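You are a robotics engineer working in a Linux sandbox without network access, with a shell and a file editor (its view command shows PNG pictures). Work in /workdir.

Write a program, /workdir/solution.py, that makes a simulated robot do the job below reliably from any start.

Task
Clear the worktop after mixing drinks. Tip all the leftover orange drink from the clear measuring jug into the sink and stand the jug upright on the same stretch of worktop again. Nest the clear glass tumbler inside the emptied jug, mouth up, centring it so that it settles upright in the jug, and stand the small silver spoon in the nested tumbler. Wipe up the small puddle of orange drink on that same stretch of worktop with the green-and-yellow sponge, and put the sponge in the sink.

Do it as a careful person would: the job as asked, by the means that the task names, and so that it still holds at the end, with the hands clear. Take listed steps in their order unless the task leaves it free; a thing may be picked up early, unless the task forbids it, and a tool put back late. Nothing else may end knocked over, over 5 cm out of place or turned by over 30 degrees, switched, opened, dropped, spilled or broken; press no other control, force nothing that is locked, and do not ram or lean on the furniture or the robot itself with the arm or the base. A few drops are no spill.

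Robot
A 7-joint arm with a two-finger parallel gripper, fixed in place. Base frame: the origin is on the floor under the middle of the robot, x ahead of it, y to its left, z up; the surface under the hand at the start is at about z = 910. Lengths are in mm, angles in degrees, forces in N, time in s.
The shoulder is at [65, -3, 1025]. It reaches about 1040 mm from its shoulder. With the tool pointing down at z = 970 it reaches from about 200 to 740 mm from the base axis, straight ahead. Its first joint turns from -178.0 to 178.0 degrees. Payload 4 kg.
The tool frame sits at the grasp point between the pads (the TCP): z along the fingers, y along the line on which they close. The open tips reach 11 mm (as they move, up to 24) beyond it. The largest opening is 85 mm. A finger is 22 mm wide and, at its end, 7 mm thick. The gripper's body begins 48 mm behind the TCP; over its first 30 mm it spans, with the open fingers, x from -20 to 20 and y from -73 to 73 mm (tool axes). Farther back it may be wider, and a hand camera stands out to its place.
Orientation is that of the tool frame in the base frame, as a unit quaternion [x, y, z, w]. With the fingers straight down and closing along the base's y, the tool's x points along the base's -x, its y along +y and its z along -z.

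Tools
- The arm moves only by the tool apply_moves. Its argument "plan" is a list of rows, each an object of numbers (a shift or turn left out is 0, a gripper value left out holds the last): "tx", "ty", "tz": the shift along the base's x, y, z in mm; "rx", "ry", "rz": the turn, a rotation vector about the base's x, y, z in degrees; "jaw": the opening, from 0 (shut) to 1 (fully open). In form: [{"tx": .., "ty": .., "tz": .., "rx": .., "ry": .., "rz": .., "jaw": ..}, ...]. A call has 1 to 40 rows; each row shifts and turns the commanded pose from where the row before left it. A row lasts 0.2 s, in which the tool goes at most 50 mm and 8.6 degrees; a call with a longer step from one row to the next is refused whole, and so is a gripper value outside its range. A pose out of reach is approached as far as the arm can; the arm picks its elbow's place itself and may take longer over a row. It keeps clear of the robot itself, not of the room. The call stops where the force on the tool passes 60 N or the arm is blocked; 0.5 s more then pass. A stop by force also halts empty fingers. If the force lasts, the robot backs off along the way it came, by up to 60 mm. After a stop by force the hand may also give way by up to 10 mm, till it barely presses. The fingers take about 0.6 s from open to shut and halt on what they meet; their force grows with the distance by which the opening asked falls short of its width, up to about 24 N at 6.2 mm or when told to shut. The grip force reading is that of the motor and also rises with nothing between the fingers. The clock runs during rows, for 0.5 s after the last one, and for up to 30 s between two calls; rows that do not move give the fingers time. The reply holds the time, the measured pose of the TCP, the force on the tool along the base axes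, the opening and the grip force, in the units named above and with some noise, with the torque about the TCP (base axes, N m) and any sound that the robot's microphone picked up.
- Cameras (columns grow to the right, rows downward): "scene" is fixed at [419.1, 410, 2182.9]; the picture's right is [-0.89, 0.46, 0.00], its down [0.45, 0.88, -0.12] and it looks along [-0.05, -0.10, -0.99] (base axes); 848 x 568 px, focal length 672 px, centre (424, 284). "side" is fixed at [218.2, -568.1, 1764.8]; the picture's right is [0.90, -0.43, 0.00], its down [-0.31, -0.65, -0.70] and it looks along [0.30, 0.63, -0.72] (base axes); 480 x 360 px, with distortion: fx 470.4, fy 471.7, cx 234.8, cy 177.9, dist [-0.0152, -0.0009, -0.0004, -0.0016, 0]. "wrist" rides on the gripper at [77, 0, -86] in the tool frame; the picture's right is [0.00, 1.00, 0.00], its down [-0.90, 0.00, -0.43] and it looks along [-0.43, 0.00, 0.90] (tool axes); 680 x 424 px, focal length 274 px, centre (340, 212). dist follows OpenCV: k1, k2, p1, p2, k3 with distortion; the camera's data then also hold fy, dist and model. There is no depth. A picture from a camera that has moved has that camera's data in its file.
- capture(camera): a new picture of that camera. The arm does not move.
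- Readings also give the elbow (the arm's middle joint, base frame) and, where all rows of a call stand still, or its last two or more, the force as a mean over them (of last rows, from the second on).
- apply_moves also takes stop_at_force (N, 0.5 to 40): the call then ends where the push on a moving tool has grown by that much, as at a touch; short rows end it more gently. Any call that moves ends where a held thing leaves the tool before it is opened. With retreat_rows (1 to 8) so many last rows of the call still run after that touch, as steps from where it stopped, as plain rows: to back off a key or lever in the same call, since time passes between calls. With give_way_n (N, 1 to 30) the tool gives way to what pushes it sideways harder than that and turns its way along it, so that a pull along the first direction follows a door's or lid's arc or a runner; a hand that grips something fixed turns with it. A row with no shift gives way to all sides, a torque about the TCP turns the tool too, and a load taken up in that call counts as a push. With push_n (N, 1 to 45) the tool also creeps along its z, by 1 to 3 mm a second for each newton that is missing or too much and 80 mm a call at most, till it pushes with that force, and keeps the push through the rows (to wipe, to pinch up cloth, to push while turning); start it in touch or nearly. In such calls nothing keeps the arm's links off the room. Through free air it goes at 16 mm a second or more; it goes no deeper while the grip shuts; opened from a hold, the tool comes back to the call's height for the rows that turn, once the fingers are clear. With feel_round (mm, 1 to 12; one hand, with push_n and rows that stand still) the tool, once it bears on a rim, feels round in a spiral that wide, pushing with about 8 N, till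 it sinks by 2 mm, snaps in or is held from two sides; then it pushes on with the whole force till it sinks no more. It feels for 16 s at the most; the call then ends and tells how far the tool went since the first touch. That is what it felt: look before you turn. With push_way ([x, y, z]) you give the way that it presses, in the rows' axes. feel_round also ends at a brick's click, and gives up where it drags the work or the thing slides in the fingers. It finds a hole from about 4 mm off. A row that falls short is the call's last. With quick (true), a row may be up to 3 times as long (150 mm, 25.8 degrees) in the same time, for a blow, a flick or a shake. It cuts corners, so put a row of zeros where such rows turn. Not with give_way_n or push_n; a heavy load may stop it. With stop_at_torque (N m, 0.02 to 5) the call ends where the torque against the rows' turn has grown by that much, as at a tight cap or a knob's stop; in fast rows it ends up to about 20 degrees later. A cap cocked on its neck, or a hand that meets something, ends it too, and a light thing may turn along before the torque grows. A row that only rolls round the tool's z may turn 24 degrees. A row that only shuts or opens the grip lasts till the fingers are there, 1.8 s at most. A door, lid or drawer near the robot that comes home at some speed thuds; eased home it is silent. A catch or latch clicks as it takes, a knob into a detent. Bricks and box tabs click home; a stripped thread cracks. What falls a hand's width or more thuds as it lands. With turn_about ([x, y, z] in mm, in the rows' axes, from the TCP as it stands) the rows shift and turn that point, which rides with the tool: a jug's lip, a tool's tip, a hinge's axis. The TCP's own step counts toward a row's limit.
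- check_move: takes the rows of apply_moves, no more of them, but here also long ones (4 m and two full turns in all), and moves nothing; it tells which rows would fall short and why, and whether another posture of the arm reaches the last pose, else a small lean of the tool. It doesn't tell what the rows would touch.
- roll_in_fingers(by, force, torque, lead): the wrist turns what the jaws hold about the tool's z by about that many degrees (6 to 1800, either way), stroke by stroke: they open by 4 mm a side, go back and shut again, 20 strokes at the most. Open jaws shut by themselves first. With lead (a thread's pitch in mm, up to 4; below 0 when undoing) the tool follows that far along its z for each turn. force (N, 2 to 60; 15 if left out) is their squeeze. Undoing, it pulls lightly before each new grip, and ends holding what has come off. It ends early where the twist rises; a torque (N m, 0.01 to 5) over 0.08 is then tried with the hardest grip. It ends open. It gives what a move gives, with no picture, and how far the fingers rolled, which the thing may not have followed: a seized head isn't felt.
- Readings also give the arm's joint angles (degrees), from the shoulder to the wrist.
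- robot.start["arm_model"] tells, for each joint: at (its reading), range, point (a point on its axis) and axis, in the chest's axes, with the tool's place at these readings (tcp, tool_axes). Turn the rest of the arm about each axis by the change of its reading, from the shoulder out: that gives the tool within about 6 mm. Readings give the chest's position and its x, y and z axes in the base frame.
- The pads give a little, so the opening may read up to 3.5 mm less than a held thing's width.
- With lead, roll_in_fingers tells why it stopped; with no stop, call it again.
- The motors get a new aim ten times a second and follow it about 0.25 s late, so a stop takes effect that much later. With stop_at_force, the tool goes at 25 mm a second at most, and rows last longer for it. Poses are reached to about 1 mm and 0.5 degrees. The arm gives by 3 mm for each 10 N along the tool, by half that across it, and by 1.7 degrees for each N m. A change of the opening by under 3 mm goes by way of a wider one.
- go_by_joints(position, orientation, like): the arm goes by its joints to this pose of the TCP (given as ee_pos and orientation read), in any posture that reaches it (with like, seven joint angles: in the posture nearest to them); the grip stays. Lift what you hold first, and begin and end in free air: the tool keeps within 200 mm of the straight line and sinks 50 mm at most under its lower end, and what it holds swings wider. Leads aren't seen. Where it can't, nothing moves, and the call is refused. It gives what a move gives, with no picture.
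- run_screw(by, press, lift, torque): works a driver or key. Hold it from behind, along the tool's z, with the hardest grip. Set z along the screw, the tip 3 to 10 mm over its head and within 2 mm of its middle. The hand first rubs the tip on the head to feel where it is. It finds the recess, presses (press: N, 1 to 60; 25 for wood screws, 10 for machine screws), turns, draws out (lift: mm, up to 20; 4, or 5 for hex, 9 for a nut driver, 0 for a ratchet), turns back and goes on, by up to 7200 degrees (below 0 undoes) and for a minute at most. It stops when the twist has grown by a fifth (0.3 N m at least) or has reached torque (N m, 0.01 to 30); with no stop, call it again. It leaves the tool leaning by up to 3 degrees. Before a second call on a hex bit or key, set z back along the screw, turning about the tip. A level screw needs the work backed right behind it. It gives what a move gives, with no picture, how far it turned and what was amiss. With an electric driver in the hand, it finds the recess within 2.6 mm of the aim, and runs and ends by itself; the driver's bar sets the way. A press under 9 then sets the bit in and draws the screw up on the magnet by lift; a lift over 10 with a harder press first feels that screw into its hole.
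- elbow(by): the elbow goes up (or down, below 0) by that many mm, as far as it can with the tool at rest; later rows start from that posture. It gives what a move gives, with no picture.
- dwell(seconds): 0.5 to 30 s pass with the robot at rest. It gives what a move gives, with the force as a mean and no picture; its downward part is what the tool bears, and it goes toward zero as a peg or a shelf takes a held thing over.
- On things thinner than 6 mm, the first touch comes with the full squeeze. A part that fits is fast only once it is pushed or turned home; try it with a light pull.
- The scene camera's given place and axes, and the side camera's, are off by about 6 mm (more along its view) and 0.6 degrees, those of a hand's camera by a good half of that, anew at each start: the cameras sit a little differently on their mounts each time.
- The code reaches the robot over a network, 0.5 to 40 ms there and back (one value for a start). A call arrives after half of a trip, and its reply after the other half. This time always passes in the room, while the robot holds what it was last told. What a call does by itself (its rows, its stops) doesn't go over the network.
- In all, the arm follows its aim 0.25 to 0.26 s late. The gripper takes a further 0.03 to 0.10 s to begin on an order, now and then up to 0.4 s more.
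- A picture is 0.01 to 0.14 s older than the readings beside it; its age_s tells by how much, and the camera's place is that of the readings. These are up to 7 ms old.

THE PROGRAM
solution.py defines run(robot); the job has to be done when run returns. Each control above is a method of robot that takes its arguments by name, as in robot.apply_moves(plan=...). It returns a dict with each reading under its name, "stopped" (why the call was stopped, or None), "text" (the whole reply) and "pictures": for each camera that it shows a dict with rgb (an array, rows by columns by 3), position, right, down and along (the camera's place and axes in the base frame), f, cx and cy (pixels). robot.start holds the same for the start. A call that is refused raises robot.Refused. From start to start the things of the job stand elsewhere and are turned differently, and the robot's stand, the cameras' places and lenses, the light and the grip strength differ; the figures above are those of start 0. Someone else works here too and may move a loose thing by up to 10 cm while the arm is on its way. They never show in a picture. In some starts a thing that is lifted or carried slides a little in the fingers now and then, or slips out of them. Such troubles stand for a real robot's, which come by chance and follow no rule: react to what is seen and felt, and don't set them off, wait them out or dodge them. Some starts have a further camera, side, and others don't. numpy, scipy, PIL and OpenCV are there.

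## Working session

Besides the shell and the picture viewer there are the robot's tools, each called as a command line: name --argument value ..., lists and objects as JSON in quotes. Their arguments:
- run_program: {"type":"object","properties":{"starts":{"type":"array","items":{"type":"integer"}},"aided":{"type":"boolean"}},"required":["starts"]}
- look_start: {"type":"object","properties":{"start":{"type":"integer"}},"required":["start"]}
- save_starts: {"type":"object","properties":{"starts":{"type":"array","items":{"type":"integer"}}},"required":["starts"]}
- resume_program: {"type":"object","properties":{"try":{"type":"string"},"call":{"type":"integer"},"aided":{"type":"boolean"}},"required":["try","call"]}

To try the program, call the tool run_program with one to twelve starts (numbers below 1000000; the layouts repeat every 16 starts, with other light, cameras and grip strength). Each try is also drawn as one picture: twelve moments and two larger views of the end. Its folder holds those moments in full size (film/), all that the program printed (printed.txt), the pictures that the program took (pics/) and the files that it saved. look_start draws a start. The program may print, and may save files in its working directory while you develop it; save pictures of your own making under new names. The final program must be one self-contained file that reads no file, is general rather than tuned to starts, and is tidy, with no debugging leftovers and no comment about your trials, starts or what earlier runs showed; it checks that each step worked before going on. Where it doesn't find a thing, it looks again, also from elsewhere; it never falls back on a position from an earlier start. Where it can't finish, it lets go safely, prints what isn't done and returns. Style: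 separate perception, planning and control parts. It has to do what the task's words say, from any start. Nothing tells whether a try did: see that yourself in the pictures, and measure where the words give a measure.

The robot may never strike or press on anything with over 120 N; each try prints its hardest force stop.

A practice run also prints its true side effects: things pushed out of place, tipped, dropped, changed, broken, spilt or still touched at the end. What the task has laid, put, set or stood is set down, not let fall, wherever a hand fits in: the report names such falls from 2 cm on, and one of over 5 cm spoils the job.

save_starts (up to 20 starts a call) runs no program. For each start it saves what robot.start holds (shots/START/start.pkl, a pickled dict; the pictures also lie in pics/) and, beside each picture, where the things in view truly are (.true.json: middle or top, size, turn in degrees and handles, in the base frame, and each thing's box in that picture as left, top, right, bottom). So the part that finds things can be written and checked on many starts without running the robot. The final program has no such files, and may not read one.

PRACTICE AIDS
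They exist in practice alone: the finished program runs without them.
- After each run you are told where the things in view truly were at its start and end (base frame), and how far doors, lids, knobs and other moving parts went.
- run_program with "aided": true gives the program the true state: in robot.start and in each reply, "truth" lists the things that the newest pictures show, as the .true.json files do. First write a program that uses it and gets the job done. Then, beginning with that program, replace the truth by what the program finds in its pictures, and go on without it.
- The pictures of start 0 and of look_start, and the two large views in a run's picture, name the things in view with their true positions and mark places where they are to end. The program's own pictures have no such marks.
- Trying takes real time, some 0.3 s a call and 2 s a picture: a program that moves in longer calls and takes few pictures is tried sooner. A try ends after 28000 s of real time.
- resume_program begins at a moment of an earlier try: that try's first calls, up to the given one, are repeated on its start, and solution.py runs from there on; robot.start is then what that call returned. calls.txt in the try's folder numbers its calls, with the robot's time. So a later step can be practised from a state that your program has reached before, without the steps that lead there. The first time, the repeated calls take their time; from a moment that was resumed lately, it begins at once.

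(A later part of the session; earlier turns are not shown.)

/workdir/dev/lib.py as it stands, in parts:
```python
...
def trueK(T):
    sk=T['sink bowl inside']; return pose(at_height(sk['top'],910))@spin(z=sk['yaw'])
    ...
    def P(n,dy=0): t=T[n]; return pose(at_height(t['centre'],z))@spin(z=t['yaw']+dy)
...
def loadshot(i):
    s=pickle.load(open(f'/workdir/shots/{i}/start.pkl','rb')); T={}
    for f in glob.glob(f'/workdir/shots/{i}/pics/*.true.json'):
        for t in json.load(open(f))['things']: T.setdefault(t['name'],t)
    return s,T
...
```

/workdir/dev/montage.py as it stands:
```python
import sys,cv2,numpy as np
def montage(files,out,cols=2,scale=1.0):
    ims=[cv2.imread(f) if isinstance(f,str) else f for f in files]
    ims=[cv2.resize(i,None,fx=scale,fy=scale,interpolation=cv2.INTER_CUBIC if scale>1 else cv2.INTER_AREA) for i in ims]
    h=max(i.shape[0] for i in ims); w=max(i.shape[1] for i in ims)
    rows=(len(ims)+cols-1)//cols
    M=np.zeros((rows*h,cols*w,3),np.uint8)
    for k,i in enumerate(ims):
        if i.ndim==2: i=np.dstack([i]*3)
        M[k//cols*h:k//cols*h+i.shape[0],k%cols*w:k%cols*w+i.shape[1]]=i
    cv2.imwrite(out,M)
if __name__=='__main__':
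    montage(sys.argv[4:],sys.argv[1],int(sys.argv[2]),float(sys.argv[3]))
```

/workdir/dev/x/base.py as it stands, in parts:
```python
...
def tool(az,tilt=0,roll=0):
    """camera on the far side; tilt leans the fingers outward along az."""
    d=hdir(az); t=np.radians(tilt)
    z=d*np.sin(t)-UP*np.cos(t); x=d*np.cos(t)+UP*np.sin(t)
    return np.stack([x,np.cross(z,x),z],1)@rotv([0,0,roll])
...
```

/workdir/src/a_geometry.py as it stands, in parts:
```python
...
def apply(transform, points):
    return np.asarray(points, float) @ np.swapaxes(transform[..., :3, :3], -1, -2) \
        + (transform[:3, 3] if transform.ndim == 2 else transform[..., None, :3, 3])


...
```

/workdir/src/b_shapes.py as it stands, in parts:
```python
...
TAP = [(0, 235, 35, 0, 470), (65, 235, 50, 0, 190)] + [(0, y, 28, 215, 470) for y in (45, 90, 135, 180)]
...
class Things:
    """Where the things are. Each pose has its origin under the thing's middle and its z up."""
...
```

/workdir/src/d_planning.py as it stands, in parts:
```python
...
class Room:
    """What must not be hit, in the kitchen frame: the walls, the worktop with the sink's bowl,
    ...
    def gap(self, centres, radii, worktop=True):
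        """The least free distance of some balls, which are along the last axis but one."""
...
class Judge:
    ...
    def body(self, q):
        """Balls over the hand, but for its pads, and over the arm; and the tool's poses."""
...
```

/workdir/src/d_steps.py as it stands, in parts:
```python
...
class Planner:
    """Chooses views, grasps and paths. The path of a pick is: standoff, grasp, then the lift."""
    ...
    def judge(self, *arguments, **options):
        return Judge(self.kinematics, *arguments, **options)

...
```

run_program --starts '[94,118,121,127]' --aided true

```text
start 94: the program ran to its end; ended at 404 s after 174 calls; force stops 0; side effects: none; picture: runs/025_start94/film.png
truly, at the start (base frame, mm): sponge middle [580.0, 407.0, 926.0]; sink bowl inside top [278.0, 631.0, 740.0], turned -45.0 degrees; measuring jug middle [777.0, 150.0, 982.0], turned -15.0 degrees; sink bowl middle [279.0, 633.0, 752.0], turned -45.0 degrees; right sink unit worktop top [732.0, 170.0, 910.0], turned -45.0 degrees; tumbler middle [701.0, 504.0, 956.0], turned -13.0 degrees; spoon middle [637.0, -9.0, 919.0], turned 15.0 degrees
truly, at the end (base frame, mm): sponge middle [327.0, 528.0, 756.0]; sink bowl inside top [278.0, 631.0, 740.0], turned -45.0 degrees; measuring jug middle [629.0, 127.0, 982.0], turned -44.0 degrees; sink bowl middle [279.0, 633.0, 752.0], turned -45.0 degrees; right sink unit worktop top [732.0, 170.0, 910.0], turned -45.0 degrees; tumbler middle [619.0, 140.0, 960.0], turned -29.0 degrees; spoon middle [628.0, 121.0, 1006.0], turned 118.0 degrees; tap spout middle [389.0, 743.0, 1182.0], turned to 0.0 degrees (shut 0.0, open 60.0); tap lever middle [486.0, 755.0, 982.0], turned to -0.0 degrees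 (shut 0.0, open 40.0); plug middle [305.0, 928.0, 926.0], turned -45.0 degrees
truly, parts that move: tap spout turns from 0 (shut) to 60 (open) degrees: 0 at the start, 0 to 0 on the way, 0 at the end; sink unit cupboard drawer slides from 0 (shut) to 475 (open) mm: 0 at the start, 0 to 0 on the way, 0 at the end; tap lever turns from 0 (shut) to 40 (open) degrees: -0 at the start, -0 to -0 on the way, -0 at the end
undone [] clock 404.0 real 912

start 118: the program ran to its end; ended at 528 s after 235 calls; force stops 0; side effects: none; picture: runs/025_start118/film.png
truly, at the start (base frame, mm): sponge middle [815.0, 455.0, 926.0]; sink bowl inside top [278.0, 631.0, 740.0], turned -45.0 degrees; measuring jug middle [758.0, 152.0, 982.0], turned 90.0 degrees; sink bowl middle [279.0, 633.0, 752.0], turned -45.0 degrees; right sink unit worktop top [732.0, 170.0, 910.0], turned -45.0 degrees; tumbler middle [595.0, 471.0, 956.0], turned 2.0 degrees; spoon middle [486.0, 100.0, 919.0], turned -153.0 degrees
truly, at the end (base frame, mm): sponge middle [331.0, 527.0, 756.0]; sink bowl inside top [278.0, 631.0, 740.0], turned -45.0 degrees; measuring jug middle [633.0, 2.0, 982.0], turned 87.0 degrees; sink bowl middle [279.0, 633.0, 752.0], turned -45.0 degrees; right sink unit worktop top [732.0, 170.0, 910.0], turned -45.0 degrees; tumbler middle [632.0, -15.0, 960.0], turned -26.0 degrees; spoon middle [641.0, 4.0, 1006.0], turned -118.0 degrees; tap spout middle [389.0, 743.0, 1182.0], turned to 0.0 degrees (shut 0.0, open 60.0); tap lever middle [486.0, 755.0, 982.0], turned to -0.0 degrees (shut 0.0, open 40.0); plug middle [305.0, 928.0, 926.0], turned -45.0 degrees
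truly, parts that move: tap spout turns from 0 (shut) to 60 (open) degrees: 0 at the start, 0 to 0 on the way, 0 at the end; tap lever turns from 0 (shut) to 40 (open) degrees: -0 at the start, -0 to -0 on the way, -0 at the end; sink unit cupboard drawer slides from 0 (shut) to 475 (open) mm: 0 at the start, 0 to 0 on the way, 0 at the end
Trouble: nothing within reach
undone [] clock 527.8 real 1108

start 121: the program ran to its end; ended at 506 s after 220 calls; force stops 0; side effects: none; picture: runs/025_start121/film.png
truly, at the start (base frame, mm): sponge middle [542.0, 350.0, 926.0]; sink bowl inside top [243.0, 596.0, 740.0], turned -45.0 degrees; measuring jug middle [779.0, 152.0, 982.0], turned -83.0 degrees; sink bowl middle [244.0, 597.0, 752.0], turned -45.0 degrees; right sink unit worktop top [697.0, 135.0, 910.0], turned -45.0 degrees; tumbler middle [718.0, 352.0, 956.0], turned -52.0 degrees; spoon middle [597.0, 34.0, 919.0], turned -115.0 degrees; tap spout middle [354.0, 707.0, 1182.0], turned to 0.0 degrees (shut 0.0, open 60.0)
truly, at the end (base frame, mm): sponge middle [296.0, 493.0, 756.0]; sink bowl inside top [243.0, 596.0, 740.0], turned -45.0 degrees; measuring jug middle [659.0, -122.0, 982.0], turned -68.0 degrees; sink bowl middle [244.0, 597.0, 752.0], turned -45.0 degrees; right sink unit worktop top [697.0, 135.0, 910.0], turned -45.0 degrees; tumbler middle [651.0, -109.0, 960.0], turned -42.0 degrees; spoon middle [666.0, -124.0, 1006.0], turned 134.0 degrees; tap spout middle [354.0, 707.0, 1182.0], turned to 0.0 degrees (shut 0.0, open 60.0); tap lever middle [451.0, 720.0, 982.0], turned to -0.0 degrees (shut 0.0, open 40.0); plug middle [270.0, 892.0, 926.0], turned -45.0 degrees
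truly, parts that move: tap spout turns from 0 (shut) to 60 (open) degrees: 0 at the start, 0 to 0 on the way, 0 at the end; tap lever turns from 0 (shut) to 40 (open) degrees: -0 at the start, -0 to -0 on the way, -0 at the end; sink unit cupboard drawer slides from 0 (shut) to 475 (open) mm: 0 at the start, 0 to 0 on the way, 0 at the end
Trouble: the jug has moved
undone [] clock 506.0 real 1049

start 127: the program ran to its end; ended at 504 s after 218 calls; force stops 0; side effects: none; picture: runs/025_start127/film.png
truly, at the start (base frame, mm): sponge middle [558.0, -321.0, 926.0]; sink bowl inside top [593.0, 200.0, 740.0], turned -90.0 degrees; measuring jug middle [522.0, -518.0, 982.0], turned -79.0 degrees; sink bowl middle [594.0, 200.0, 752.0], turned -90.0 degrees; right sink unit worktop top [588.0, -447.0, 910.0], turned -90.0 degrees; tumbler middle [680.0, -404.0, 956.0], turned -155.0 degrees; spoon middle [324.0, -440.0, 919.0], turned 86.0 degrees
truly, at the end (base frame, mm): sponge middle [558.0, 90.0, 756.0]; sink bowl inside top [593.0, 200.0, 740.0], turned -90.0 degrees; measuring jug middle [634.0, -159.0, 982.0], turned -130.0 degrees; sink bowl middle [594.0, 200.0, 752.0], turned -90.0 degrees; right sink unit worktop top [588.0, -447.0, 910.0], turned -90.0 degrees; tumbler middle [643.0, -146.0, 960.0], turned 165.0 degrees; spoon middle [643.0, -167.0, 1006.0], turned 89.0 degrees; tap spout middle [750.0, 202.0, 1182.0], turned to -1.4 degrees (shut 0.0, open 60.0); tap lever middle [828.0, 140.0, 982.0], turned to -0.0 degrees (shut 0.0, open 40.0); plug middle [822.0, 390.0, 926.0], turned -90.0 degrees
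truly, parts that move: sink unit cupboard drawer slides from 0 (shut) to 475 (open) mm: 0 at the start, 0 to 0 on the way, 0 at the end; tap spout turns from 0 (shut) to 60 (open) degrees: 0 at the start, -1.4 to 0 on the way, -1.4 at the end; tap lever turns from 0 (shut) to 40 (open) degrees: -0 at the start, -0 to -0 on the way, -0 at the end; right sink unit sink cupboard door turns from 0 (shut) to 94 (open) degrees: 0 at the start, 0 to 0 on the way, 0 at the end
Trouble: the jug has moved
undone [] clock 504.3 real 1062
```

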